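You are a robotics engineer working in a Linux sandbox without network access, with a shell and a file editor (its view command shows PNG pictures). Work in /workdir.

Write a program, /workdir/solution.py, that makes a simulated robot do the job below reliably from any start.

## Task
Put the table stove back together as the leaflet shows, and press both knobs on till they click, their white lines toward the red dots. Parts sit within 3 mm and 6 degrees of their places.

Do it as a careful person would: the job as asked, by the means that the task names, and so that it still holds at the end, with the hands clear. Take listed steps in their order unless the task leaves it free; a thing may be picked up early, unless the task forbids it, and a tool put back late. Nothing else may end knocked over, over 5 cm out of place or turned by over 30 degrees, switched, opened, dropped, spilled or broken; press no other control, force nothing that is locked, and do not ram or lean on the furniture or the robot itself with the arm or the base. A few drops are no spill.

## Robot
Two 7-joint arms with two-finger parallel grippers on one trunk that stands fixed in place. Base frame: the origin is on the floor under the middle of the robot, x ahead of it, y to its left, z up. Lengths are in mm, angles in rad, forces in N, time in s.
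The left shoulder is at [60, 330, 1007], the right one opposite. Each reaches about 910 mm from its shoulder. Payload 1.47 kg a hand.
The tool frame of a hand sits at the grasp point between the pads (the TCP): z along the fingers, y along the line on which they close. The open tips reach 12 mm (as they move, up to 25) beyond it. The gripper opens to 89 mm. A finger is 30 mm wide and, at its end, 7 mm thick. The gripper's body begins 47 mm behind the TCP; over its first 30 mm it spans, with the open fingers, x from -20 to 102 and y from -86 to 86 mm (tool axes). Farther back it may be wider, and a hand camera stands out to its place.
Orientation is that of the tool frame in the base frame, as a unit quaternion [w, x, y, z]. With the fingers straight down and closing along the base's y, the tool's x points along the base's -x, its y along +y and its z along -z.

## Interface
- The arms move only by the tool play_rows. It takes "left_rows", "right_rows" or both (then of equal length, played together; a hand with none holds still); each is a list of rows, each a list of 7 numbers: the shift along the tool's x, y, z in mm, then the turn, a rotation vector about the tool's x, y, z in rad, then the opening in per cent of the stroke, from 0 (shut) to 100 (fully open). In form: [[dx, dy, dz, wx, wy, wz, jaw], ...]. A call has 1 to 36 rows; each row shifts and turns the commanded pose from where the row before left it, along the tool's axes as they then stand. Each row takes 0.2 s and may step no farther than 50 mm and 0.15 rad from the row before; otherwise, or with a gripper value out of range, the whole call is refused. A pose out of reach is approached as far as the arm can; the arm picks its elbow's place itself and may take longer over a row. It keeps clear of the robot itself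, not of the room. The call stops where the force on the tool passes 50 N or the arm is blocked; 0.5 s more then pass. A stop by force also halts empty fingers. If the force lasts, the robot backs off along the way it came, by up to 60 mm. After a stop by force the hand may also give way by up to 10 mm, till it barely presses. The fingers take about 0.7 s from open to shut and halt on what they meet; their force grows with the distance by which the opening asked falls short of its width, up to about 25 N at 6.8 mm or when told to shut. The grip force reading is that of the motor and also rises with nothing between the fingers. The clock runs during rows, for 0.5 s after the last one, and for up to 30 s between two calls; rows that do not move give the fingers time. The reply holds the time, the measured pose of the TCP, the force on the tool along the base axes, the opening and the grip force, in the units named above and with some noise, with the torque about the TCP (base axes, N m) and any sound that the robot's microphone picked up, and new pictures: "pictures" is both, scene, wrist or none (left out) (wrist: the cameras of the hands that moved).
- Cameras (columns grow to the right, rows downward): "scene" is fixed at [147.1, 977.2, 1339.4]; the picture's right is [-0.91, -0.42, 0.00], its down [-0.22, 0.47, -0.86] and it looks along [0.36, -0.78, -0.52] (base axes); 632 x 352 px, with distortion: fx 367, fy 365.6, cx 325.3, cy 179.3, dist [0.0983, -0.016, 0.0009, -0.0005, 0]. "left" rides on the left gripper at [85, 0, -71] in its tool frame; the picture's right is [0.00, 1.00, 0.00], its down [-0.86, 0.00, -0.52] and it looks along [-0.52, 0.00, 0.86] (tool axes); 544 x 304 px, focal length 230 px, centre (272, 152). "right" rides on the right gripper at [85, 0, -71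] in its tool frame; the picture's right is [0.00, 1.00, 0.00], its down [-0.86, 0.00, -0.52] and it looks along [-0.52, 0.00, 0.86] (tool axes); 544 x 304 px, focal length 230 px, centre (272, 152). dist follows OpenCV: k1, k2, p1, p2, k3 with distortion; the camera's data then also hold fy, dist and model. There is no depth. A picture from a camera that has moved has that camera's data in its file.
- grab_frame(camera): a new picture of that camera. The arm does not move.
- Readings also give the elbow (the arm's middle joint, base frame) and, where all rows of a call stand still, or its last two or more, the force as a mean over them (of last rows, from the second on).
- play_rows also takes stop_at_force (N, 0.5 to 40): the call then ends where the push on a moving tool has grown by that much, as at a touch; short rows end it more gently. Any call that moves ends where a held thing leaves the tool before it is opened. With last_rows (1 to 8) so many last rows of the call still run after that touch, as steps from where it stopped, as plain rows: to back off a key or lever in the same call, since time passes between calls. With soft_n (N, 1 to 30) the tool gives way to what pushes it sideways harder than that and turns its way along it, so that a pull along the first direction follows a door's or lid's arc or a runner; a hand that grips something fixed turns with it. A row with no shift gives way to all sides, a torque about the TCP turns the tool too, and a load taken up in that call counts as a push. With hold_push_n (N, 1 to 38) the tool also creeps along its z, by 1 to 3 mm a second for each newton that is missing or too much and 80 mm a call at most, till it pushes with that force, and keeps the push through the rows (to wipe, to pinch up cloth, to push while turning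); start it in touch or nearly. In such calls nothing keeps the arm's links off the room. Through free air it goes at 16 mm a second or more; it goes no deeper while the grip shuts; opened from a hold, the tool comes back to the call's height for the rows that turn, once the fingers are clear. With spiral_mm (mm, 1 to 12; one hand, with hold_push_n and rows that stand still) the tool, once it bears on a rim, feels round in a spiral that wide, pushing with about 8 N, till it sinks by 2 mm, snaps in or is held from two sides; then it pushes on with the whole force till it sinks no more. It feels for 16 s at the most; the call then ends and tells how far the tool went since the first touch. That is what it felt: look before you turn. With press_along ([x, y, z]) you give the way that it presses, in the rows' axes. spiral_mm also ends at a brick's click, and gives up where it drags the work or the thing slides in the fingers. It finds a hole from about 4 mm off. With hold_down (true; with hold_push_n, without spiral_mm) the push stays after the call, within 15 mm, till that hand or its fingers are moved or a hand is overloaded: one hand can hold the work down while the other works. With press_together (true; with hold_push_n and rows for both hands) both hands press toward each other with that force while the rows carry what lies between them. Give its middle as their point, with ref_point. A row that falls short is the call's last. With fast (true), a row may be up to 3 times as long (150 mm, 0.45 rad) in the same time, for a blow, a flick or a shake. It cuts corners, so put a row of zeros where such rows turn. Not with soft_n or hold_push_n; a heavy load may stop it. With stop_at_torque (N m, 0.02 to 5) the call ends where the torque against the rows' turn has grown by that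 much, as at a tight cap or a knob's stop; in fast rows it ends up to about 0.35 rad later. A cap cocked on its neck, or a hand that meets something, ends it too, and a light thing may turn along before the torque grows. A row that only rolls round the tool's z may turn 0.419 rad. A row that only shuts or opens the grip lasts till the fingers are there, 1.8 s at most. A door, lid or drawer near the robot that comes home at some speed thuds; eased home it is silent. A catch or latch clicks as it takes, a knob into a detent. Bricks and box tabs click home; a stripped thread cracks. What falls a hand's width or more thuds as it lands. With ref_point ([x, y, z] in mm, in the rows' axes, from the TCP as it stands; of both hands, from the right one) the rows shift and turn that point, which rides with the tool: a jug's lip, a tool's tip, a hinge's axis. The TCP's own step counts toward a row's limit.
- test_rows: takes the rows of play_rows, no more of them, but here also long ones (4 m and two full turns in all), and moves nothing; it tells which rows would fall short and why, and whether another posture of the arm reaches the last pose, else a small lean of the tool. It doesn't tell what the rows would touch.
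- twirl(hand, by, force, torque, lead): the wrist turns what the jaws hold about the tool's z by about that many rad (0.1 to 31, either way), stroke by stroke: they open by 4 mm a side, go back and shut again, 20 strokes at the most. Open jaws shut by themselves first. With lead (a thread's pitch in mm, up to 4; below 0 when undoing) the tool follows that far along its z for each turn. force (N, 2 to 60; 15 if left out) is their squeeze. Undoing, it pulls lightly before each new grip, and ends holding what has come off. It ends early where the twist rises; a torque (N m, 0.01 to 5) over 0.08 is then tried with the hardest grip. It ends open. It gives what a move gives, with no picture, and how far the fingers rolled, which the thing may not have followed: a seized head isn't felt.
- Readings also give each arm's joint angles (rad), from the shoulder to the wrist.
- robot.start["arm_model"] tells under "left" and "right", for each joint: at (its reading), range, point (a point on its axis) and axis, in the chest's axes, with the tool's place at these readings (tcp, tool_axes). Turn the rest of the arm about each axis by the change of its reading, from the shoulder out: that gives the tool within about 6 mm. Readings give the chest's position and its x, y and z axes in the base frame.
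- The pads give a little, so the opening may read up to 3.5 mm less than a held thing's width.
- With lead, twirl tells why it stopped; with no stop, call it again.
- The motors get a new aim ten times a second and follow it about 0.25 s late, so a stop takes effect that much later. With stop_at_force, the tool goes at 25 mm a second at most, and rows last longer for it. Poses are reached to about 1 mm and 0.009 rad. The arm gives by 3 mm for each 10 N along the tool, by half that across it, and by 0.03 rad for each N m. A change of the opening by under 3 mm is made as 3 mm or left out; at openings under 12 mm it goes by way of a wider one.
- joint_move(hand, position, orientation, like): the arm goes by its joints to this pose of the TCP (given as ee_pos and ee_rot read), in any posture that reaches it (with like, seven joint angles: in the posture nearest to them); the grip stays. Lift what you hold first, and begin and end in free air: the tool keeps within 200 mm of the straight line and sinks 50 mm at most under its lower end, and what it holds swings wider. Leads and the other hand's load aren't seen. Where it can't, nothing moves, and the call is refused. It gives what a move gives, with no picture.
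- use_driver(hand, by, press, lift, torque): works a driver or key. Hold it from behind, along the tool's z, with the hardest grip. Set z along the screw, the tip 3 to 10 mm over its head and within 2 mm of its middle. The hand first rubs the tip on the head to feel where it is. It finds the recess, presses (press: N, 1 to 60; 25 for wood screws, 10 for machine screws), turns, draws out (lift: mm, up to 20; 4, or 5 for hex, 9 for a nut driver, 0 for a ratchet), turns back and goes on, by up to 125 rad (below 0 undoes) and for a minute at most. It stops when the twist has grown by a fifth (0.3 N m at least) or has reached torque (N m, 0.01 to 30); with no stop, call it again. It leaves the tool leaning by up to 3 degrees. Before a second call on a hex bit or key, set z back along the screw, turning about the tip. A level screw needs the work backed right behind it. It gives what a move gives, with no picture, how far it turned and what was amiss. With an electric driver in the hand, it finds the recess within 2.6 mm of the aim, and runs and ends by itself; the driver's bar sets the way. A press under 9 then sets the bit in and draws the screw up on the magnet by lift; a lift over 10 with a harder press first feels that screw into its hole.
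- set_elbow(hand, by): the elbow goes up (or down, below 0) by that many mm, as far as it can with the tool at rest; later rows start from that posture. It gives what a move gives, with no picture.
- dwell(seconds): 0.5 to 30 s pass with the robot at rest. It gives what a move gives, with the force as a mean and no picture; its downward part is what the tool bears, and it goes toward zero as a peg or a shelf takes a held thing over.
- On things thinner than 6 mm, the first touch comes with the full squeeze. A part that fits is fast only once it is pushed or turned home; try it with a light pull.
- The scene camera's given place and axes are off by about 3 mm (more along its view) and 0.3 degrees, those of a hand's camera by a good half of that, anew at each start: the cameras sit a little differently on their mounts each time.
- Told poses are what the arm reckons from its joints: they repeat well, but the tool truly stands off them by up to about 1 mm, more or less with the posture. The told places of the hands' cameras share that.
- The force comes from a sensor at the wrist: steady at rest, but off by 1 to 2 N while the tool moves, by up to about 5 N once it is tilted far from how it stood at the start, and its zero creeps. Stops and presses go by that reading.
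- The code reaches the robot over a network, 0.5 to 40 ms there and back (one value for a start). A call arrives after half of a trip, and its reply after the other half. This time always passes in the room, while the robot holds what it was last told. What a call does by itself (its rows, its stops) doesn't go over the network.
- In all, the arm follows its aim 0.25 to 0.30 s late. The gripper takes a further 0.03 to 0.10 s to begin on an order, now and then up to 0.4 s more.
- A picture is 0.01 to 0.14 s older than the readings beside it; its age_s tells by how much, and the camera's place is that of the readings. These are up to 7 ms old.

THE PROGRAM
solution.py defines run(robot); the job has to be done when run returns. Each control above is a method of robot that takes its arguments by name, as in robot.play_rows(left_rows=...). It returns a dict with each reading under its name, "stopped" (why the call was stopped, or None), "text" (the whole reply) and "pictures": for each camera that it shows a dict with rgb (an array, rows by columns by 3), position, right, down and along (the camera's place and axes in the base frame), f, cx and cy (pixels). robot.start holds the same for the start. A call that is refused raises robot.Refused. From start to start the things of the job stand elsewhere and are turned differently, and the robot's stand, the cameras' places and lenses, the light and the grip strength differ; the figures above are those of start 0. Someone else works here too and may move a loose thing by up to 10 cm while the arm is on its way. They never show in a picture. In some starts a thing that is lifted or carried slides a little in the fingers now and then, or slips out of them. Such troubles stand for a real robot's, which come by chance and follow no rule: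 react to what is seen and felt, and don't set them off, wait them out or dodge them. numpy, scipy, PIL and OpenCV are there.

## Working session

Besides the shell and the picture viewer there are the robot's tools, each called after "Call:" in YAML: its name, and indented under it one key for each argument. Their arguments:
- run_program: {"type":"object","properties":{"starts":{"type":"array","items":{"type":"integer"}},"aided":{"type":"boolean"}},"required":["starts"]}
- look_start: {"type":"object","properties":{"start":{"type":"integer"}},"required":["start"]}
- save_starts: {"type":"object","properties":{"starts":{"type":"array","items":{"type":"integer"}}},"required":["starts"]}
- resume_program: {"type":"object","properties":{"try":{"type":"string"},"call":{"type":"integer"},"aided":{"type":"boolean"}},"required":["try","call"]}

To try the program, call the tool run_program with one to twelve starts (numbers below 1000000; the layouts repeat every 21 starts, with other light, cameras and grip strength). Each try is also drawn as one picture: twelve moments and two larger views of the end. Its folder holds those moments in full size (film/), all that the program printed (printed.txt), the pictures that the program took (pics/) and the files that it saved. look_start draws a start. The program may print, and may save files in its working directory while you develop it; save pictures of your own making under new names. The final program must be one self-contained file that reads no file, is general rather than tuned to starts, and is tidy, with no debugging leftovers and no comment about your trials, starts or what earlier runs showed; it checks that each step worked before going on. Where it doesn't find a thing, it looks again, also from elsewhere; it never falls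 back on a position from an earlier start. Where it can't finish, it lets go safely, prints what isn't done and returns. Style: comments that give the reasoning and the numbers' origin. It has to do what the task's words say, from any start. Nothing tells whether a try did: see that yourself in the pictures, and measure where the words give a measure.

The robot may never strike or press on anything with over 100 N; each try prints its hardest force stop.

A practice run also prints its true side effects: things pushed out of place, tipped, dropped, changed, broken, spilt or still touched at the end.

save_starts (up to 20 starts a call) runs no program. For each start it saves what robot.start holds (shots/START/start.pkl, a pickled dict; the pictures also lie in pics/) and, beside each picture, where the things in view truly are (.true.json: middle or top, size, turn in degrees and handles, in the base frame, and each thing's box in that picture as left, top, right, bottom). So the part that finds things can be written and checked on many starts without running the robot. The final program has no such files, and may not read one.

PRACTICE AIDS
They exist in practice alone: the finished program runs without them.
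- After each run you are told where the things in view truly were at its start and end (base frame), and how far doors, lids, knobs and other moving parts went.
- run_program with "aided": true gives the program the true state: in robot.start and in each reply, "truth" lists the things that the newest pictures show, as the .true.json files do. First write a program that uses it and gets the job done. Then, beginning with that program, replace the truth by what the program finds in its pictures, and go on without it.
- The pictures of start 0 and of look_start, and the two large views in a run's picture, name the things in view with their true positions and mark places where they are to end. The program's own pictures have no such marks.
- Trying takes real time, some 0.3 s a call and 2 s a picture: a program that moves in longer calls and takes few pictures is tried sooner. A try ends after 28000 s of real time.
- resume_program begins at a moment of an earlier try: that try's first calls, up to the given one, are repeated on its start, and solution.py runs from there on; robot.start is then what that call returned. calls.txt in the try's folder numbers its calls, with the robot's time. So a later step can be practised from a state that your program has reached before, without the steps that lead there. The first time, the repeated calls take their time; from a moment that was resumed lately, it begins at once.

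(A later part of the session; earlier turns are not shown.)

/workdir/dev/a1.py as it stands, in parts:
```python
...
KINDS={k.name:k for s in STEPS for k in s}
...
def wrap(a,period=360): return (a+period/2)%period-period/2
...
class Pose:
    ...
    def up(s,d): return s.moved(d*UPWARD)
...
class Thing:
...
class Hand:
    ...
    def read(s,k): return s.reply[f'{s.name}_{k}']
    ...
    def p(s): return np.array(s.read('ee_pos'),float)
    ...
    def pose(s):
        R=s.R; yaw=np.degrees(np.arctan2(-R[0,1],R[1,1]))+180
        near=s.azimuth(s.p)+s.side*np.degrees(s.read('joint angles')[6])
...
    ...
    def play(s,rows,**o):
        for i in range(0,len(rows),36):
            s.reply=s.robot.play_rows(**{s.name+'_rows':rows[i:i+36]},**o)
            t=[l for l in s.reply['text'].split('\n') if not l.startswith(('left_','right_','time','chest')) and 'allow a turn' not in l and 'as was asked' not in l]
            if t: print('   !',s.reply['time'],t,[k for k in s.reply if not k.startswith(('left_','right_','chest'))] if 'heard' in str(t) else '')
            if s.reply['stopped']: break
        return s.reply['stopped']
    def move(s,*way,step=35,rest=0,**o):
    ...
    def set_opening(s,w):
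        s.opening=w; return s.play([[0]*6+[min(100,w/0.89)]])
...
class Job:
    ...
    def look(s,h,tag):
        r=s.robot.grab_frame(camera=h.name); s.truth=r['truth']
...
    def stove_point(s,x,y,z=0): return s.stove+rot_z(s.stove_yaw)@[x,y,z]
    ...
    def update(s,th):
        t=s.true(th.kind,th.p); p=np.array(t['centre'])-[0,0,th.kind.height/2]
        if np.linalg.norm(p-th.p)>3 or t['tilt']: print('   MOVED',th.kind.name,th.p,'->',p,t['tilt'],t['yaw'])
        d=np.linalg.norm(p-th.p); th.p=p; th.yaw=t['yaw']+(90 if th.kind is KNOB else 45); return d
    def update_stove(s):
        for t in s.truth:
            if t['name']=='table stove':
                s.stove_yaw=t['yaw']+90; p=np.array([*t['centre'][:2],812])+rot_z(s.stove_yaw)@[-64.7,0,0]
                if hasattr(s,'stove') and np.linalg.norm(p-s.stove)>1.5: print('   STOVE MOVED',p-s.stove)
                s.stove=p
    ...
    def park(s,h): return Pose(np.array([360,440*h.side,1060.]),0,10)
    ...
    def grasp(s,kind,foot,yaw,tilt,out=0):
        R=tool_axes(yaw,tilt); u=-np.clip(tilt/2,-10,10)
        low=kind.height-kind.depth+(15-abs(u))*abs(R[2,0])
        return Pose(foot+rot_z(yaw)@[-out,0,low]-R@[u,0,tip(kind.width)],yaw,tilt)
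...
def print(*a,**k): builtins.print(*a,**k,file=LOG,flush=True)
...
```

View /workdir/view/a.png

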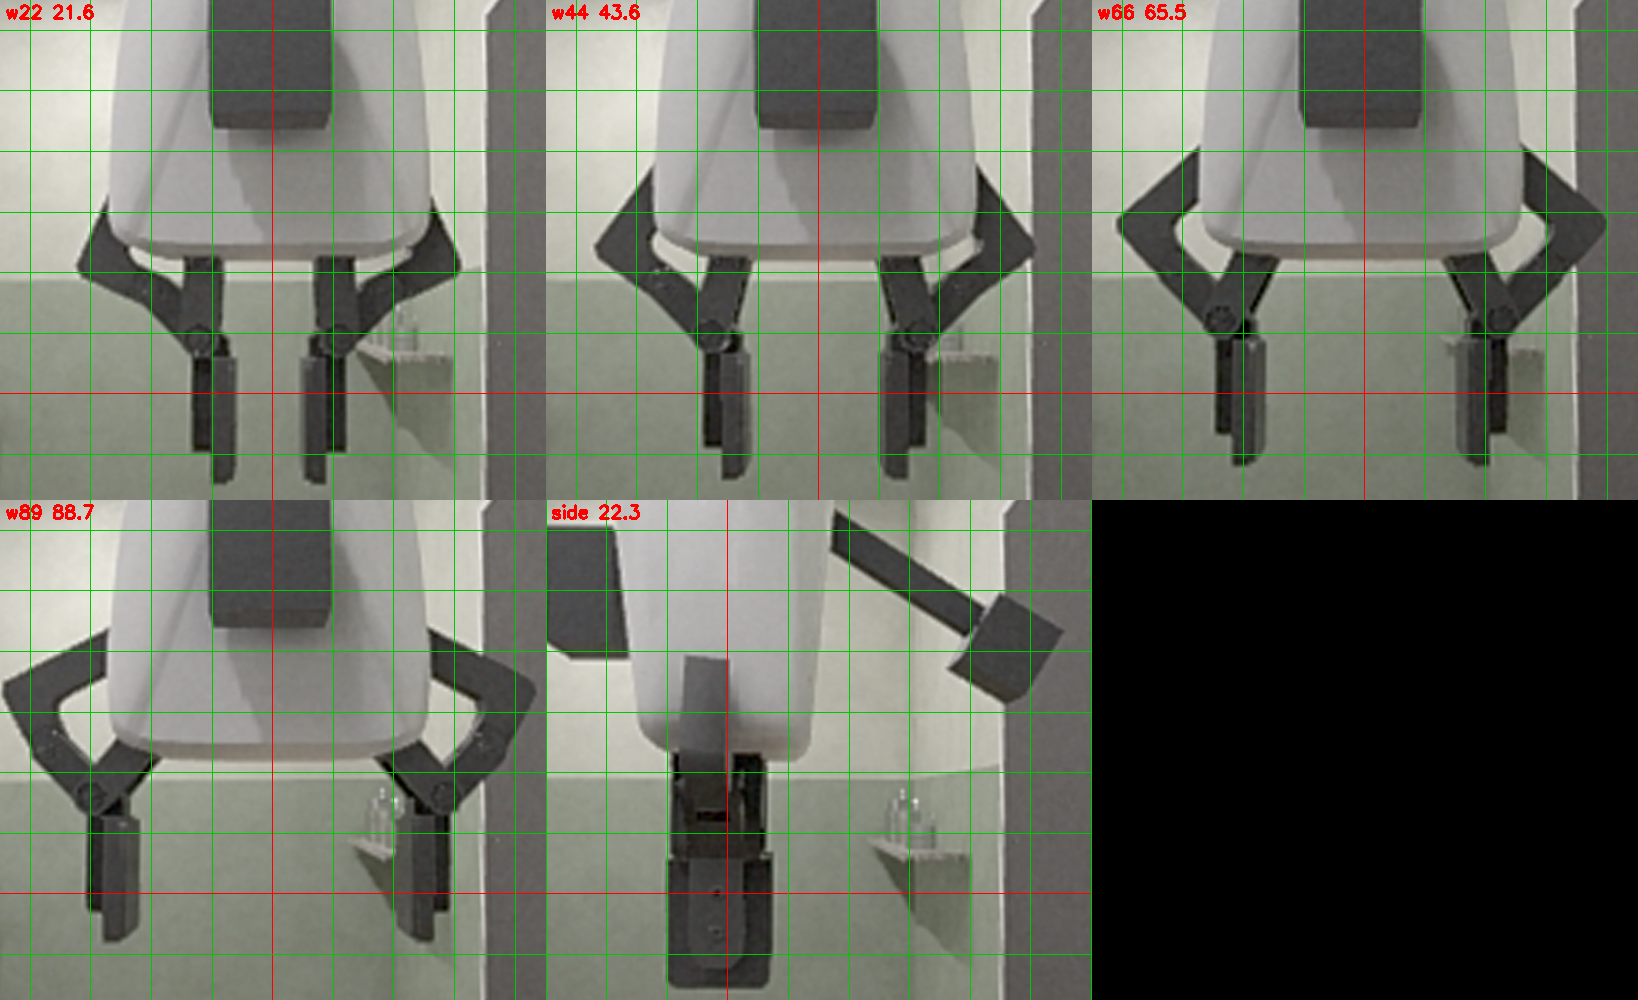

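```bash
cd /workdir && cp dev/a1.py solution.py && cat >> solution.py <<'E'
def run(robot):
    np.set_printoptions(suppress=True)
    j=Job(robot)
    for h in j.hands: h.move(j.park(h))
    j.look(h,'x'); j.truth=robot.start['truth']; j.update_stove()
    for t in j.truth:
        if t['name'] in KINDS:
            k=KINDS[t['name']]; th=Thing(k,np.array(t['centre'])-[0,0,k.height/2]); j.update(th); j.things.append(th)
    for h in j.hands:
        th=max((t for t in j.things if t.kind is KNOB),key=lambda t:t.p[1]*h.side)
        goal=j.stove_point(-27,36*h.side,2)
        g=j.grasp(KNOB,th.p,wrap(th.yaw,180),0); e=j.grasp(KNOB,goal,0,0)
        h.opening=26; h.move(g.up(130),g.up(30)); h.move(g,step=8); h.set_opening(0); h.move(g.up(120),e.up(50),e.up(16))
        h.move(e.up(-3),step=1,stop_at_force=6); print('in',(h.p-e.p).round(1),h.read('ft_force'))
        if h.side<0:
            h.set_opening(26); h.move(h.pose.up(25)); h.set_opening(0); e=Pose(goal+[0,0,24+24.6],0,0)
            h.move(e.up(-3),step=1,stop_at_force=3)
        for i in range(16):
            h.play([[0,0,1.0,0,0,0,0]]+[[0]*7]*2); print(i,(h.p-e.p).round(1),h.read('ft_force'),h.reply.get('heard'))
            if h.reply.get('heard') or h.reply['stopped']: break
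        h.play([[0,0,-i,0,0,0,0]])
        h.set_opening(26); h.move(h.pose.up(80),j.park(h))
E
```

```text
(no output)
```

Call:
run_program:
  starts: [5]
  aided: true

```text
start 5: the program ran to its end; ended at 88 s after 51 calls; force stops 0; side effects: none; picture: runs/013_start5/film.png
truly, at the start (base frame, mm): drip dish middle [496.0, 361.0, 746.0], turned -90.0 degrees; large burner cup middle [463.0, 141.0, 752.0], turned -100.0 degrees; large burner ring middle [464.0, 50.0, 748.0], turned -100.0 degrees; large burner cap middle [472.0, -213.0, 748.0], turned 22.0 degrees; pan support middle [751.0, 327.0, 769.0], turned 16.0 degrees; drip dish middle [509.0, -535.0, 746.0], turned -8.0 degrees; small burner cup middle [459.0, -104.0, 752.0], turned -82.0 degrees; small burner ring middle [529.0, -332.0, 748.0], turned -71.0 degrees; small burner cap middle [423.0, -40.0, 748.0], turned 80.0 degrees; pan support middle [704.0, -460.0, 769.0], turned 69.0 degrees; stove knob middle [446.0, 252.0, 752.0], turned 106.0 degrees; stove knob middle [452.0, -287.0, 752.0], turned -180.0 degrees; table stove middle [651.0, -50.0, 783.0], turned -90.0 degrees
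truly, at the end (base frame, mm): drip dish middle [496.0, 361.0, 746.0], turned -90.0 degrees; large burner cup middle [463.0, 141.0, 752.0], turned -100.0 degrees; large burner ring middle [464.0, 50.0, 748.0], turned -100.0 degrees; large burner cap middle [472.0, -213.0, 748.0], turned 22.0 degrees; pan support middle [751.0, 327.0, 769.0], turned 16.0 degrees; drip dish middle [509.0, -535.0, 746.0], turned -8.0 degrees; small burner cup middle [459.0, -104.0, 752.0], turned -82.0 degrees; small burner ring middle [529.0, -332.0, 748.0], turned -71.0 degrees; small burner cap middle [423.0, -40.0, 748.0], turned 80.0 degrees; pan support middle [704.0, -460.0, 769.0], turned 69.0 degrees; stove knob middle [560.0, -14.0, 826.0], turned 90.0 degrees; stove knob middle [560.0, -86.0, 826.0], turned -89.0 degrees
```

```bash
cd /workdir && cut -c1-120 runs/013_start5/log.txt
```

```text
in [1.  0.2 1.7] [0.5, -0.7, 0.9]
0 [0.8 0.3 1.7] [1.2, -2.3, 2.1] None
1 [0.9 0.2 1.7] [-0.2, -0.8, 4.3] None
2 [1.1 0.1 1.6] [-0.8, 0.0, 5.8] None
3 [1.1 0.2 1.6] [-0.7, -0.8, 6.9] None
4 [1.2 0.1 1.6] [-1.2, -0.4, 8.2] None
5 [ 1.3 -0.   1.6] [-1.9, -0.1, 9.9] None
6 [ 1.4 -0.1  1.5] [-2.6, 0.7, 11.4] None
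7 [ 1.4 -0.2  1.5] [-3.4, 1.1, 13.1] None
8 [ 1.4 -0.3  1.5] [-4.2, 2.0, 14.8] None
9 [ 1.4 -0.3  1.5] [-4.9, 2.7, 16.4] None
10 [ 1.4 -0.3  1.4] [-5.7, 3.2, 17.9] None
11 [ 1.4 -0.4  1.5] [-6.3, 3.7, 19.5] None
12 [ 1.3 -0.5  1. ] [-6.8, 4.1, 20.3] None
13 [ 1.6 -0.5 -0.7] [-7.0, 4.1, 19.3] None
14 [ 1.6 -0.5 -0.7] [-6.3, 2.9, 20.1] None
15 [ 1.6 -0.5 -0.7] [-8.6, 5.4, 22.6] None
in [0.2 0.5 8.9] [-0.2, -0.4, 0.3]
0 [0.5 0.6 1.1] [0.0, -0.4, 2.4] None
1 [0.2 0.5 1. ] [0.5, 0.0, 3.4] None
2 [0.5 0.7 1. ] [-1.3, -0.9, 5.9] None
3 [0.4 0.6 1. ] [-0.8, -0.9, 6.8] None
4 [0.4 0.6 0.9] [-1.3, -1.1, 8.1] None
5 [0.5 0.7 0.9] [-2.1, -1.6, 10.1] None
6 [0.5 0.7 0.9] [-3.1, -2.1, 11.8] None
7 [0.5 0.7 0.8] [-3.9, -2.5, 13.4] None
8 [0.5 0.7 0.8] [-4.8, -2.9, 15.1] None
9 [0.5 0.8 0.7] [-5.5, -3.3, 16.6] None
10 [0.5 0.9 0.7] [-6.2, -3.7, 18.4] None
   ! 82.4 ['heard: snap'] ['stopped', 'text', 'time', "right joints allow a turn about the tool's z of", 'heard', 'truth
11 [ 0.2  0.6 -0.2] [-7.2, -4.5, 19.7] snap
```

```bash
cd /workdir && python3 - <<'E'
import pickle,cv2,numpy as np
S=pickle.load(open('runs/008_start0/shots.pkl','rb'))
S2=pickle.load(open('runs/006_start0/shots.pkl','rb'))
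g=lambda im:(255*(im[...,::-1]/255.)**.45).astype(np.uint8)
a=cv2.resize(g(S[2]['pic']['rgb'])[175:304,60:220],None,fx=5,fy=5,interpolation=cv2.INTER_CUBIC)
b=cv2.resize(g(S2[3]['pic']['rgb'])[160:289,160:320],None,fx=5,fy=5,interpolation=cv2.INTER_CUBIC)
cv2.imwrite('view/a.png',np.hstack([a,b]))
E
```

```text
(no output)
```

View /workdir/view/a.png

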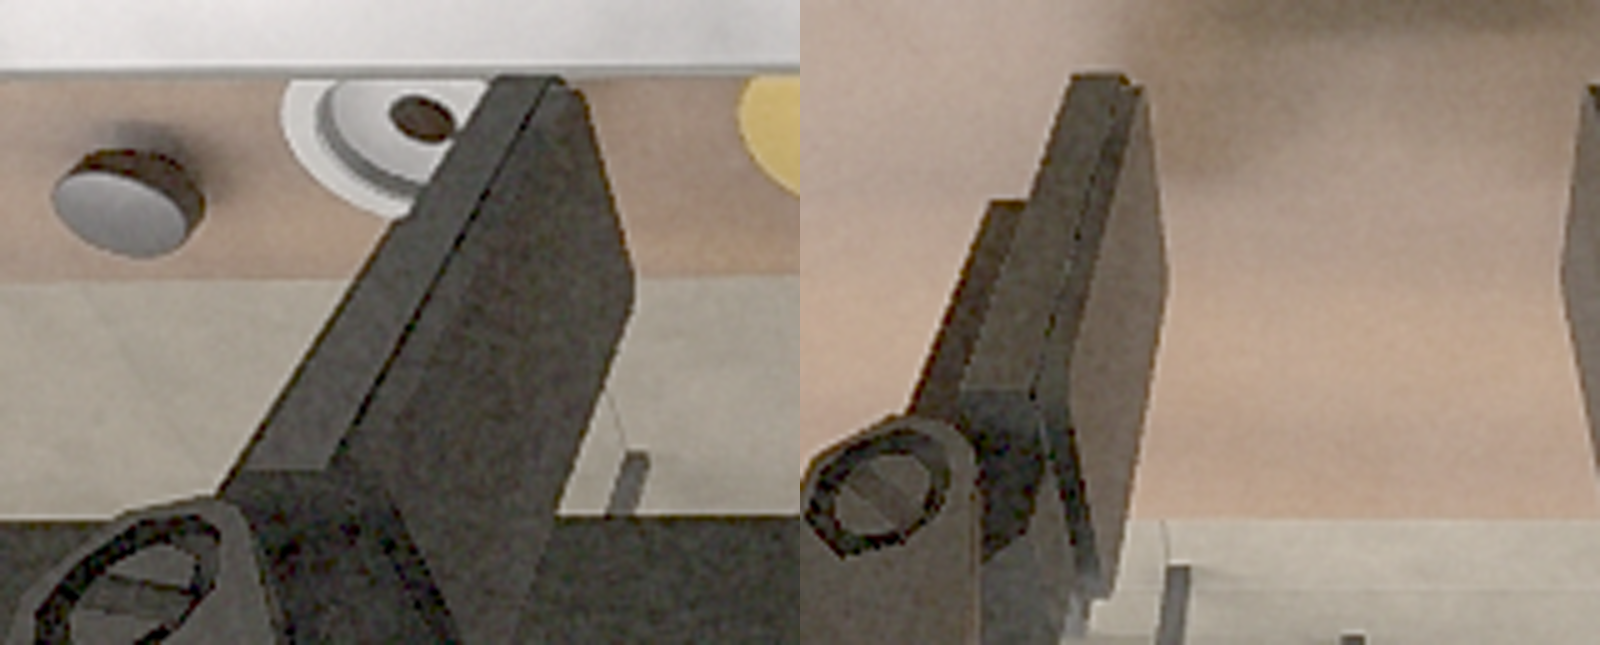

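```bash
cd /workdir && ls -la . dev runs | head -80 && cat dev/a1.py
```

```text
.:
total 48
drwxr-xr-x  8 agent agent  4096 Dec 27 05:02 .
drwxr-xr-x 22 root  root   4096 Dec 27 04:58 ..
drwxr-xr-x  2 agent agent  4096 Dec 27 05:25 dev
drwxr-xr-x  2 agent agent  4096 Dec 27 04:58 pics
drwxr-xr-x 20 agent agent  4096 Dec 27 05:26 runs
drwxr-xr-x 23 agent agent  4096 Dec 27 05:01 shots
-rw-r--r--  1 agent agent 12584 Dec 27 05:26 solution.py
drwxr-xr-x  3 agent agent  4096 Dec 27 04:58 start0
drwxr-xr-x  2 agent agent  4096 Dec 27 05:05 view

dev:
total 68
drwxr-xr-x 2 agent agent  4096 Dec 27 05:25 .
drwxr-xr-x 8 agent agent  4096 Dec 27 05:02 ..
-rw-r--r-- 1 agent agent 11309 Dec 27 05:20 a1.py
-rw-r--r-- 1 agent agent  2559 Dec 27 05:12 ba.py
-rw-r--r-- 1 agent agent   441 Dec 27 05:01 e1.py
-rw-r--r-- 1 agent agent   525 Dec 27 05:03 e2.py
-rw-r--r-- 1 agent agent  1377 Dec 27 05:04 e3.py
-rw-r--r-- 1 agent agent   703 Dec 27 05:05 e4.py
-rw-r--r-- 1 agent agent  2110 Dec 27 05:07 e5.py
-rw-r--r-- 1 agent agent  1567 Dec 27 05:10 e6.py
-rw-r--r-- 1 agent agent   544 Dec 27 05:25 e7.py
-rw-r--r-- 1 agent agent  2217 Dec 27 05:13 rad.py
-rw-r--r-- 1 agent agent   803 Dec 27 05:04 sheet.py
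-rw-r--r-- 1 agent agent   500 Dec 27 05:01 tab.py
-rw-r--r-- 1 agent agent  3334 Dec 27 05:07 xlib.py

runs:
total 80
drwxr-xr-x 20 agent agent 4096 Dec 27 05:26 .
drwxr-xr-x  8 agent agent 4096 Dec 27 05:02 ..
drwxr-xr-x  4 agent agent 4096 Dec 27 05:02 003_start0
drwxr-xr-x  4 agent agent 4096 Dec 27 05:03 004_start0
drwxr-xr-x  4 agent agent 4096 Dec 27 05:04 005_start0
drwxr-xr-x  4 agent agent 4096 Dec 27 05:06 006_start0
drwxr-xr-x  4 agent agent 4096 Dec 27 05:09 007_start0
drwxr-xr-x  4 agent agent 4096 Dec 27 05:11 008_start0
drwxr-xr-x  4 agent agent 4096 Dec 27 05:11 008_start17
drwxr-xr-x  4 agent agent 4096 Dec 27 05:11 008_start5
drwxr-xr-x  4 agent agent 4096 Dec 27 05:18 009_start0
drwxr-xr-x  4 agent agent 4096 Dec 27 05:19 010_start0
drwxr-xr-x  4 agent agent 4096 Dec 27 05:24 011_start1
drwxr-xr-x  4 agent agent 4096 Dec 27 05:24 011_start10
drwxr-xr-x  4 agent agent 4096 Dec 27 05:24 011_start2
drwxr-xr-x  4 agent agent 4096 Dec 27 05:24 011_start3
drwxr-xr-x  4 agent agent 4096 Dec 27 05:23 011_start4
drwxr-xr-x  4 agent agent 4096 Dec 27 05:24 011_start6
drwxr-xr-x  4 agent agent 4096 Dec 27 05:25 012_start0
drwxr-xr-x  4 agent agent 4096 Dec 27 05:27 013_start5
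import itertools, pickle
from dataclasses import dataclass
import cv2
import numpy as np
from scipy.spatial.transform import Rotation

UPWARD=np.array([0,0,1.])
@dataclass(frozen=True)
class Kind:
    name:str; radius:float; height:float; width:float; depth:float; level:float; entry:float
DISH=Kind('drip dish',64,13,54,10,0,14)
LCUP=Kind('large burner cup',28,24,56,10.5,2,14); SCUP=Kind('small burner cup',22,24,44,10.5,2,14)
LRING=Kind('large burner ring',29,16,58,8.5,20,26); SRING=Kind('small burner ring',23,16,46,8.5,20,26)
LCAP=Kind('large burner cap',22,16,44,7.5,29,36); SCAP=Kind('small burner cap',16,16,32,7.5,29,36)
SUPPORT=Kind('pan support',78,58,5,20,0,6); KNOB=Kind('stove knob',18,24,14,16,1.5,14)
STEPS=((DISH,DISH),(LCUP,SCUP),(LRING,SRING),(LCAP,SCAP),(SUPPORT,SUPPORT),(KNOB,KNOB))
KINDS={k.name:k for s in STEPS for k in s}
def rot_z(a): return Rotation.from_euler('z',a,degrees=True).as_matrix()
def tool_axes(yaw,tilt): return Rotation.from_euler('ZYX',[yaw,-tilt,180],degrees=True).as_matrix()
def wrap(a,period=360): return (a+period/2)%period-period/2
def tip(w): return 25.5-53.8+np.sqrt(53.8**2-((w-19)/2)**2)
@dataclass
class Pose:
    p:np.ndarray; yaw:float; tilt:float
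    @property
    def R(s): return tool_axes(s.yaw,s.tilt)
    def moved(s,d): return Pose(s.p+d,s.yaw,s.tilt)
    def up(s,d): return s.moved(d*UPWARD)
    def at_height(s,z): return s.up(z-s.p[2])
@dataclass
class Thing:
    kind:Kind; p:np.ndarray; yaw:float=0; placed:bool=False
class Hand:
    def __init__(s,robot,name):
        s.robot,s.name=robot,name; s.reply=robot.start; s.side=1 if name=='left' else -1
        s.shoulder=np.array([60,330*s.side,1007.]); s.opening=89
    def read(s,k): return s.reply[f'{s.name}_{k}']
    @property
    def p(s): return np.array(s.read('ee_pos'),float)
    @property
    def R(s): return Rotation.from_quat(np.roll(s.read('ee_rot'),-1)).as_matrix()
    @property
    def pose(s):
        R=s.R; yaw=np.degrees(np.arctan2(-R[0,1],R[1,1]))+180
        near=s.azimuth(s.p)+s.side*np.degrees(s.read('joint angles')[6])
        return Pose(s.p,near+wrap(yaw-near),np.degrees(np.arctan2(R[2,0],-R[2,2])))
    def azimuth(s,p): return np.degrees(np.arctan2(*(p-s.shoulder)[1::-1]))
    def slack(s,pose):
        z=pose.R[:,2]; d=pose.p-247*z-s.shoulder; ax=d@z
        return 649-np.hypot(ax,np.linalg.norm(d-ax*z)-76)
    def play(s,rows,**o):
        for i in range(0,len(rows),36):
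            s.reply=s.robot.play_rows(**{s.name+'_rows':rows[i:i+36]},**o)
            t=[l for l in s.reply['text'].split('\n') if not l.startswith(('left_','right_','time','chest')) and 'allow a turn' not in l and 'as was asked' not in l]
            if t: print('   !',s.reply['time'],t,[k for k in s.reply if not k.startswith(('left_','right_','chest'))] if 'heard' in str(t) else '')
            if s.reply['stopped']: break
        return s.reply['stopped']
    def move(s,*way,step=35,rest=0,**o):
        a=s.pose; p,R=s.p,s.R; rows=[]; jaw=min(100,s.opening/0.89)
        for b in way:
            n=int(np.ceil(max(np.linalg.norm(b.p-a.p)/step,np.hypot(b.yaw-a.yaw,b.tilt-a.tilt)/7.5,1e-3)))
            for t in np.arange(1,n+1)/n:
                q=a.p+t*(b.p-a.p); Q=tool_axes(a.yaw+t*(b.yaw-a.yaw),a.tilt+t*(b.tilt-a.tilt))
                rows.append([*(R.T@(q-p)).tolist(),*Rotation.from_matrix(R.T@Q).as_rotvec().tolist(),jaw]); p,R=q,Q
            a=b
        return s.play(rows+[[0]*6+[jaw]]*rest,**o)
    def set_opening(s,w):
        s.opening=w; return s.play([[0]*6+[min(100,w/0.89)]])
def hand_points(w):
    t=tip(w); P=[]
    for dz,out,half in((0,0,15),(0,7,15),(9,14,15),(30,25,15),(60,42,20)):
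        P+=[(x,sg*(w/2+out),t-dz) for x in(-half,0,half) for sg in(-1,1)]
    P+=[(x,y,-62) for x in(72,102) for y in(-15,15)]+[(-40,y,z) for y in(-40,0,40) for z in(-80,-150)]
    return np.array(P,float)
class Job:
    def __init__(s,robot):
        s.robot=robot; s.hands=[Hand(robot,n) for n in('left','right')]; s.shots=[]; s.things=[]
    def look(s,h,tag):
        r=s.robot.grab_frame(camera=h.name); s.truth=r['truth']
        s.shots.append(dict(tag=tag,hand=h.name,pic=r['pictures'][h.name],truth=r['truth'],p=h.p,R=h.R,width=h.read('gripper_width'),time=h.reply['time'],q=h.read('joint angles'),elbow=h.read('elbow')))
    def stove_point(s,x,y,z=0): return s.stove+rot_z(s.stove_yaw)@[x,y,z]
    def true(s,kind,near):
        T=[t for t in s.truth if t['name']==kind.name]
        return min(T,key=lambda t:np.linalg.norm(np.array(t['centre'])-near))
    def update(s,th):
        t=s.true(th.kind,th.p); p=np.array(t['centre'])-[0,0,th.kind.height/2]
        if np.linalg.norm(p-th.p)>3 or t['tilt']: print('   MOVED',th.kind.name,th.p,'->',p,t['tilt'],t['yaw'])
        d=np.linalg.norm(p-th.p); th.p=p; th.yaw=t['yaw']+(90 if th.kind is KNOB else 45); return d
    def update_stove(s):
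        for t in s.truth:
            if t['name']=='table stove':
                s.stove_yaw=t['yaw']+90; p=np.array([*t['centre'][:2],812])+rot_z(s.stove_yaw)@[-64.7,0,0]
                if hasattr(s,'stove') and np.linalg.norm(p-s.stove)>1.5: print('   STOVE MOVED',p-s.stove)
                s.stove=p
    def view_from(s,h,target,dist,yaw,tilt):
        R=tool_axes(yaw,tilt); return Pose(np.array(target,float)-dist*R@[-0.517,0,0.856]-R@[85,0,-71],yaw,tilt)
    def park(s,h): return Pose(np.array([360,440*h.side,1060.]),0,10)
    def survey(s):
        for h in s.hands: h.move(s.park(h))
        for h in s.hands:
            h.move(s.view_from(h,[570,100*h.side,1150],0,0,31),rest=1); s.look(h,'first'); s.update_stove()
            for yaw,tilt,d in((0,31,170),(75,0,180),(-15,0,250),(-105,0,180)):
                h.move(s.view_from(h,s.stove,d,yaw*h.side,tilt),rest=1); s.look(h,'cal')
            h.move(h.pose.at_height(980))
            for x,y in((470,130),(490,430),(780,300),(760,540)):
                h.move(s.view_from(h,[x,y*h.side,740],330,0,31),rest=1); s.look(h,'survey')
            h.move(s.park(h))
        for t in s.truth:
            if t['name'] in KINDS:
                k=KINDS[t['name']]; th=Thing(k,np.array(t['centre'])-[0,0,k.height/2]); s.update(th); s.things.append(th)
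    def clearance(s,pts,but=None):
        q=(pts-s.stove)@rot_z(s.stove_yaw)
        gap=np.maximum(np.maximum(abs(q[:,0]-62)-123,abs(q[:,1])-235),q[:,2]).min()
        cyl=[(t.p,t.kind.radius,t.kind.height) for t in s.things if t is not but]
        cyl+=[(s.stove_point(x,y*sg),r,hh) for sg in(1,-1) for x,y,r,hh in((75,128,69,6),(75,128,24,14),(-27,36,8,14))]
        for c,r,hh in cyl: gap=min(gap,np.maximum(np.linalg.norm(pts[:,:2]-c[:2],axis=1)-r,pts[:,2]-c[2]-hh).min())
        return gap
    def grasp(s,kind,foot,yaw,tilt,out=0):
        R=tool_axes(yaw,tilt); u=-np.clip(tilt/2,-10,10)
        low=kind.height-kind.depth+(15-abs(u))*abs(R[2,0])
        return Pose(foot+rot_z(yaw)@[-out,0,low]-R@[u,0,tip(kind.width)],yaw,tilt)
    def plan(s,th,goal):
        k=th.kind; best=None
        for h in s.hands:
            a0,a1=h.azimuth(th.p),h.azimuth(goal)
            if k is KNOB: turns=[(a0+wrap(th.yaw+f-a0),a1+wrap(s.stove_yaw+f-a1)) for f in(0,180)]
            elif k is SUPPORT: turns=[(a0+wrap(th.yaw+f-a0),a1+wrap(s.stove_yaw+45-a1,90)) for f in(0,90,180,270)]
            else: turns=[(a0+f,a1) for f in range(-120,121,15)]
            for (y0,y1),tilt,out in itertools.product(turns,(0,5,10,15,20,25,30,35,40,45)+((-5,-10,-15) if k is KNOB else ()),(46,60) if k is SUPPORT else (0,)):
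                g,e=s.grasp(k,th.p,y0,tilt,out),s.grasp(k,goal,y1,tilt,out)
                slack=min(h.slack(q) for q in(g,g.up(130),e,e.up(55)))
                twist=max(abs(y0-a0),abs(y1-a1))
                if slack<6 or twist>162: continue
                gap=s.clearance(g.p+hand_points(min(89,k.width+16))@g.R.T,th)
                cost=abs(tilt)+out/3+twist/15+max(0,25-slack)+5*max(0,10-gap)+(0 if th.p[1]*h.side>0 else 2)
                if best is None or cost<best[0]: best=(cost,h,g,e,gap,slack)
        return best
    def travel_z(s): return max([s.stove[2]+14]+[t.p[2]+t.kind.height for t in s.things if t.placed])+18
    def put(s,kind,side):
        goal=s.stove_point(*((-27,36*side) if kind is KNOB else (75,128*side)),kind.level)
        th=max((t for t in s.things if t.kind is kind and not t.placed),key=lambda t:t.p[1]*side)
        for attempt in range(4):
            cost,h,g,e,gap,slack=s.plan(th,goal)
            for o in s.hands:
                if o is not h and np.linalg.norm(o.p-s.park(o).p)>10: o.move(o.pose.at_height(max(o.p[2],930)),s.park(o))
            h.opening=min(89,kind.width+16)
            z=s.travel_z()+35
            if attempt==0 or np.linalg.norm(h.p[:2]-g.p[:2])>3: h.move(h.pose.at_height(max(z,h.p[2])),g.at_height(z),g.up(45),rest=1)
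            s.look(h,'pre '+kind.name)
            if s.update(th)>3: continue
            st=h.move(g,step=5,stop_at_force=4)
            s.look(h,'down '+kind.name)
            if st or s.update(th)>3:
                print('   stopped',st,h.p-g.p); h.move(g.up(45)); continue
            h.set_opening(0); w0=h.read('gripper_width')
            foot=g.R.T@(th.p-g.p); off=g.p[2]-th.p[2]
            zc=s.travel_z()+off
            back=rot_z(e.yaw)@[-{DISH:100,SUPPORT:0}.get(kind,60),0,0]
            way=[g.at_height(zc)]
            if th.p[0]>goal[0]+60: way.append(Pose(np.array([e.p[0],g.p[1],zc]),g.yaw,g.tilt))
            st=h.move(*way,e.moved(back).at_height(zc),step=25,rest=1)
            s.look(h,'peek '+kind.name); s.update_stove()
            t=s.true(kind,h.p); c=np.array(t['centre']); d=h.R.T@(c-h.p)-(foot+g.R.T@[0,0,kind.height/2])
            print(f"{kind.name[:16]:16s} {h.name[0]} tilt {g.tilt} yaw {g.yaw:.0f}>{e.yaw:.0f} gap {gap:.0f} slack {slack:.0f} w {w0} {h.read('gripper_width')} inhand {d.round(1)} tilt {t['tilt']}",end=' ')
            if st or h.read('gripper_width')<kind.width-4:
                print('LOST',st,t); h.opening=89; h.move(h.pose.up(60)); s.look(h,'lost'); s.update(th); continue
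            goal=s.stove_point(*((-27,36*side) if kind is KNOB else (75,128*side)),kind.level)
            e=Pose(goal-e.R@(foot+(d if np.linalg.norm(d)>2 else 0)),e.yaw,e.tilt)
            h.move(e.at_height(zc),e.up(kind.entry-kind.level+6),step=20,rest=1); s.look(h,'over '+kind.name)
            if kind is KNOB:
                h.move(e.up(-12),step=1.5,stop_at_force=35)
                print('sound',h.reply.get('sound'),end=' ')
            else: h.move(e.up(-3),step=2,stop_at_force=5)
            print('end',(h.p-e.p).round(1),h.read('ft_force'),end=' ')
            h.set_opening(min(89,kind.width+12))
            h.move(h.pose.up(50),rest=1); s.look(h,'after '+kind.name); s.update_stove()
            t=s.true(kind,goal); print('=>',(np.array(t['centre'])-goal-[0,0,kind.height/2]).round(1),t['yaw'],t['tilt'])
            th.p=goal; th.placed=True
            return
LOG=open('log.txt','w')
import builtins
def print(*a,**k): builtins.print(*a,**k,file=LOG,flush=True)
def run(robot):
    np.set_printoptions(suppress=True)
    j=Job(robot)
    try:
        j.survey()
        for step in STEPS:
            for kind,side in zip(step,(1,-1)): j.put(kind,side)
        for h in j.hands: h.move(h.pose.up(50),j.park(h))
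    finally:
        pickle.dump(j.shots,open('shots.pkl','wb'))
```

```bash
cd /workdir && cat dev/sheet.py dev/ba.py dev/tab.py; cat solution.py | head -60; nproc; python -c "import cv2,scipy,numpy;print(cv2.__version__,scipy.__version__,numpy.__version__)"
```

```text
import pickle,cv2,numpy as np,sys
# sheet.py run idx,idx,... scale cols [x0,y0,x1,y1] [gamma]
S=pickle.load(open(f'/workdir/runs/{sys.argv[1]}/shots.pkl','rb'))
idx=[int(i) for i in sys.argv[2].split(',')];sc=float(sys.argv[3]);cols=int(sys.argv[4])
box=[int(i) for i in sys.argv[5].split(',')] if len(sys.argv)>5 else [0,0,544,304]
g=float(sys.argv[6]) if len(sys.argv)>6 else 1
ims=[]
for i in idx:
    im=S[i]['pic']['rgb'][box[1]:box[3],box[0]:box[2],::-1]
    im=(255*(im/255.)**g).astype(np.uint8)
    im=cv2.resize(im,None,fx=sc,fy=sc,interpolation=cv2.INTER_CUBIC)
    cv2.putText(im,f"{i} {S[i]['tag']}",(5,18),0,0.6,(0,255,255),1);ims.append(im)
while len(ims)%cols: ims.append(ims[0]*0)
cv2.imwrite('/workdir/view/a.png',np.vstack([np.hstack(ims[i:i+cols]) for i in range(0,len(ims),cols)]))
import pickle,numpy as np,cv2,sys
from scipy.optimize import least_squares
from scipy.spatial.transform import Rotation as Rot
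def q2R(q): return Rot.from_quat([q[1],q[2],q[3],q[0]]).as_matrix()
C0=np.array([[0,1,0],[-0.8558,0,-0.5173],[-0.5173,0,0.8558]]).T
def cam(p,cal):
    R=np.array([p['right'],p['down'],p['along']]).T
    return np.array(p['position'])+R@C0.T@cal[:3], R@Rot.from_rotvec(cal[3:6]).as_matrix()
def proj(p,cal,X):
    o,R=cam(p,cal);c=(np.atleast_2d(X)-o)@R
    xy=c[:,:2]/c[:,2:]
    if len(cal)>6: xy=xy*(1+cal[6]+cal[7]*(xy**2).sum(1,keepdims=True))
    return xy*p['f']+[p['cx'],p['cy']]
def dot(p,uv):
    im=p['rgb'].astype(float);u,v=np.round(uv).astype(int)
    if not(14<u<530 and 14<v<290): return None
    w=im[v-14:v+15,u-14:u+15]; red=w[...,0]-w[...,1:].max(2)
    red-=np.median(red)
    if red.max()<50: return None
    m=(red>0.5*red.max()).astype(np.uint8)
    n,l,st,ce=cv2.connectedComponentsWithStats(m);k=1+np.argmin(np.linalg.norm(ce[1:]-14,axis=1))
    mm=cv2.dilate((l==k).astype(np.uint8),np.ones((5,5)))
    if (w[mm>0].max(1)<60).any(): return None
    ww=np.clip(red/np.median(red[l==k]),0,1)*mm; yy,xx=np.mgrid[-14:15,-14:15]
    return np.array([u+(ww*xx).sum()/ww.sum(),v+(ww*yy).sum()/ww.sum()]),ww.sum()
def solve(run,h,extra=False,verbose=True):
    S=[s for s in pickle.load(open(f'/workdir/runs/{run}/shots.pkl','rb')) if s['hand']==h]
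    T=[t for s in S for t in s['truth'] if t['name']=='table stove'][0]['centre']
    D=np.array([[T[0]-64,T[1]+35,812],[T[0]-64,T[1]-35,812.]])
    obs=[]
    for s in S:
        for j in (0,1):
            d=dot(s['pic'],proj(s['pic'],np.zeros(6),D[j])[0])
            if d: obs.append((s,j,d[0]))
    n=8 if extra else 6
    def res(x):
        return np.concatenate([(proj(s['pic'],x[6:],x[3*j:3*j+3])[0]-uv) for s,j,uv in obs])
    r=least_squares(res,np.r_[D.ravel(),np.zeros(n)],x_scale=np.r_[np.ones(9),np.ones(n-3)*0.003],loss='soft_l1',f_scale=0.5)
    np.set_printoptions(precision=2,suppress=True,linewidth=200)
    if verbose: print(run,h,len(obs),'dots',r.x[:6]-np.r_[T[0],T[1],0,T[0],T[1],0],'cam',r.x[6:9],np.degrees(r.x[9:12]),r.x[12:]*100,'rms %.2f'%np.sqrt(np.mean(r.fun**2)),'max %.2f'%abs(r.fun).max())
    return r.x,S
if __name__=='__main__':
  for run in ('008_start0','008_start5','008_start17'):
    for h in ('left','right'):
        for e in (False,True): solve(run,h,e)
  s=solve(run,h)[1][0]; R=q2R(s['read']['right_ee_rot']); p=s['pic']
  print(R.T@(p['position']-np.array(s['read']['right_ee_pos'])),R.T@p['along'],p['f'],p.keys())
import json,glob
for s in range(21):
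    T={}
    for c in ['scene','left','right']:
        d=json.load(open(f'shots/{s}/pics/000_{c}.true.json'))
        for t in d['things']:
            T[(t['name'],tuple(t['centre']))]=t
    print('--',s)
    print('; '.join(f"{t['name'].replace('burner ','')} {[int(x) for x in t['centre']]} y{int(t['yaw'])}"+(f" T{t['tilt']}" if t['tilt'] else '')+(f" {t['size']}" if s<3 or 'table' in t['name'] else '') for t in sorted(T.values(),key=lambda t:t['name'])))
import itertools, pickle
from dataclasses import dataclass
import cv2
import numpy as np
from scipy.spatial.transform import Rotation

UPWARD=np.array([0,0,1.])
@dataclass(frozen=True)
class Kind:
    name:str; radius:float; height:float; width:float; depth:float; level:float; entry:float
DISH=Kind('drip dish',64,13,54,10,0,14)
LCUP=Kind('large burner cup',28,24,56,10.5,2,14); SCUP=Kind('small burner cup',22,24,44,10.5,2,14)
LRING=Kind('large burner ring',29,16,58,8.5,20,26); SRING=Kind('small burner ring',23,16,46,8.5,20,26)
LCAP=Kind('large burner cap',22,16,44,7.5,29,36); SCAP=Kind('small burner cap',16,16,32,7.5,29,36)
SUPPORT=Kind('pan support',78,58,5,20,0,6); KNOB=Kind('stove knob',18,24,14,16,1.5,14)
STEPS=((DISH,DISH),(LCUP,SCUP),(LRING,SRING),(LCAP,SCAP),(SUPPORT,SUPPORT),(KNOB,KNOB))
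KINDS={k.name:k for s in STEPS for k in s}
def rot_z(a): return Rotation.from_euler('z',a,degrees=True).as_matrix()
def tool_axes(yaw,tilt): return Rotation.from_euler('ZYX',[yaw,-tilt,180],degrees=True).as_matrix()
def wrap(a,period=360): return (a+period/2)%period-period/2
def tip(w): return 25.5-53.8+np.sqrt(53.8**2-((w-19)/2)**2)
@dataclass
class Pose:
    p:np.ndarray; yaw:float; tilt:float
    @property
    def R(s): return tool_axes(s.yaw,s.tilt)
    def moved(s,d): return Pose(s.p+d,s.yaw,s.tilt)
    def up(s,d): return s.moved(d*UPWARD)
    def at_height(s,z): return s.up(z-s.p[2])
@dataclass
class Thing:
    kind:Kind; p:np.ndarray; yaw:float=0; placed:bool=False
class Hand:
    def __init__(s,robot,name):
        s.robot,s.name=robot,name; s.reply=robot.start; s.side=1 if name=='left' else -1
        s.shoulder=np.array([60,330*s.side,1007.]); s.opening=89
    def read(s,k): return s.reply[f'{s.name}_{k}']
    @property
    def p(s): return np.array(s.read('ee_pos'),float)
    @property
    def R(s): return Rotation.from_quat(np.roll(s.read('ee_rot'),-1)).as_matrix()
    @property
    def pose(s):
        R=s.R; yaw=np.degrees(np.arctan2(-R[0,1],R[1,1]))+180
        near=s.azimuth(s.p)+s.side*np.degrees(s.read('joint angles')[6])
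        return Pose(s.p,near+wrap(yaw-near),np.degrees(np.arctan2(R[2,0],-R[2,2])))
    def azimuth(s,p): return np.degrees(np.arctan2(*(p-s.shoulder)[1::-1]))
    def slack(s,pose):
        z=pose.R[:,2]; d=pose.p-247*z-s.shoulder; ax=d@z
        return 649-np.hypot(ax,np.linalg.norm(d-ax*z)-76)
    def play(s,rows,**o):
        for i in range(0,len(rows),36):
            s.reply=s.robot.play_rows(**{s.name+'_rows':rows[i:i+36]},**o)
            t=[l for l in s.reply['text'].split('\n') if not l.startswith(('left_','right_','time','chest')) and 'allow a turn' not in l and 'as was asked' not in l]
            if t: print('   !',s.reply['time'],t,[k for k in s.reply if not k.startswith(('left_','right_','chest'))] if 'heard' in str(t) else '')
            if s.reply['stopped']: break
        return s.reply['stopped']
    def move(s,*way,step=35,rest=0,**o):
        a=s.pose; p,R=s.p,s.R; rows=[]; jaw=min(100,s.opening/0.89)
        for b in way:
2
4.12.0 1.16.1 2.3.5
```

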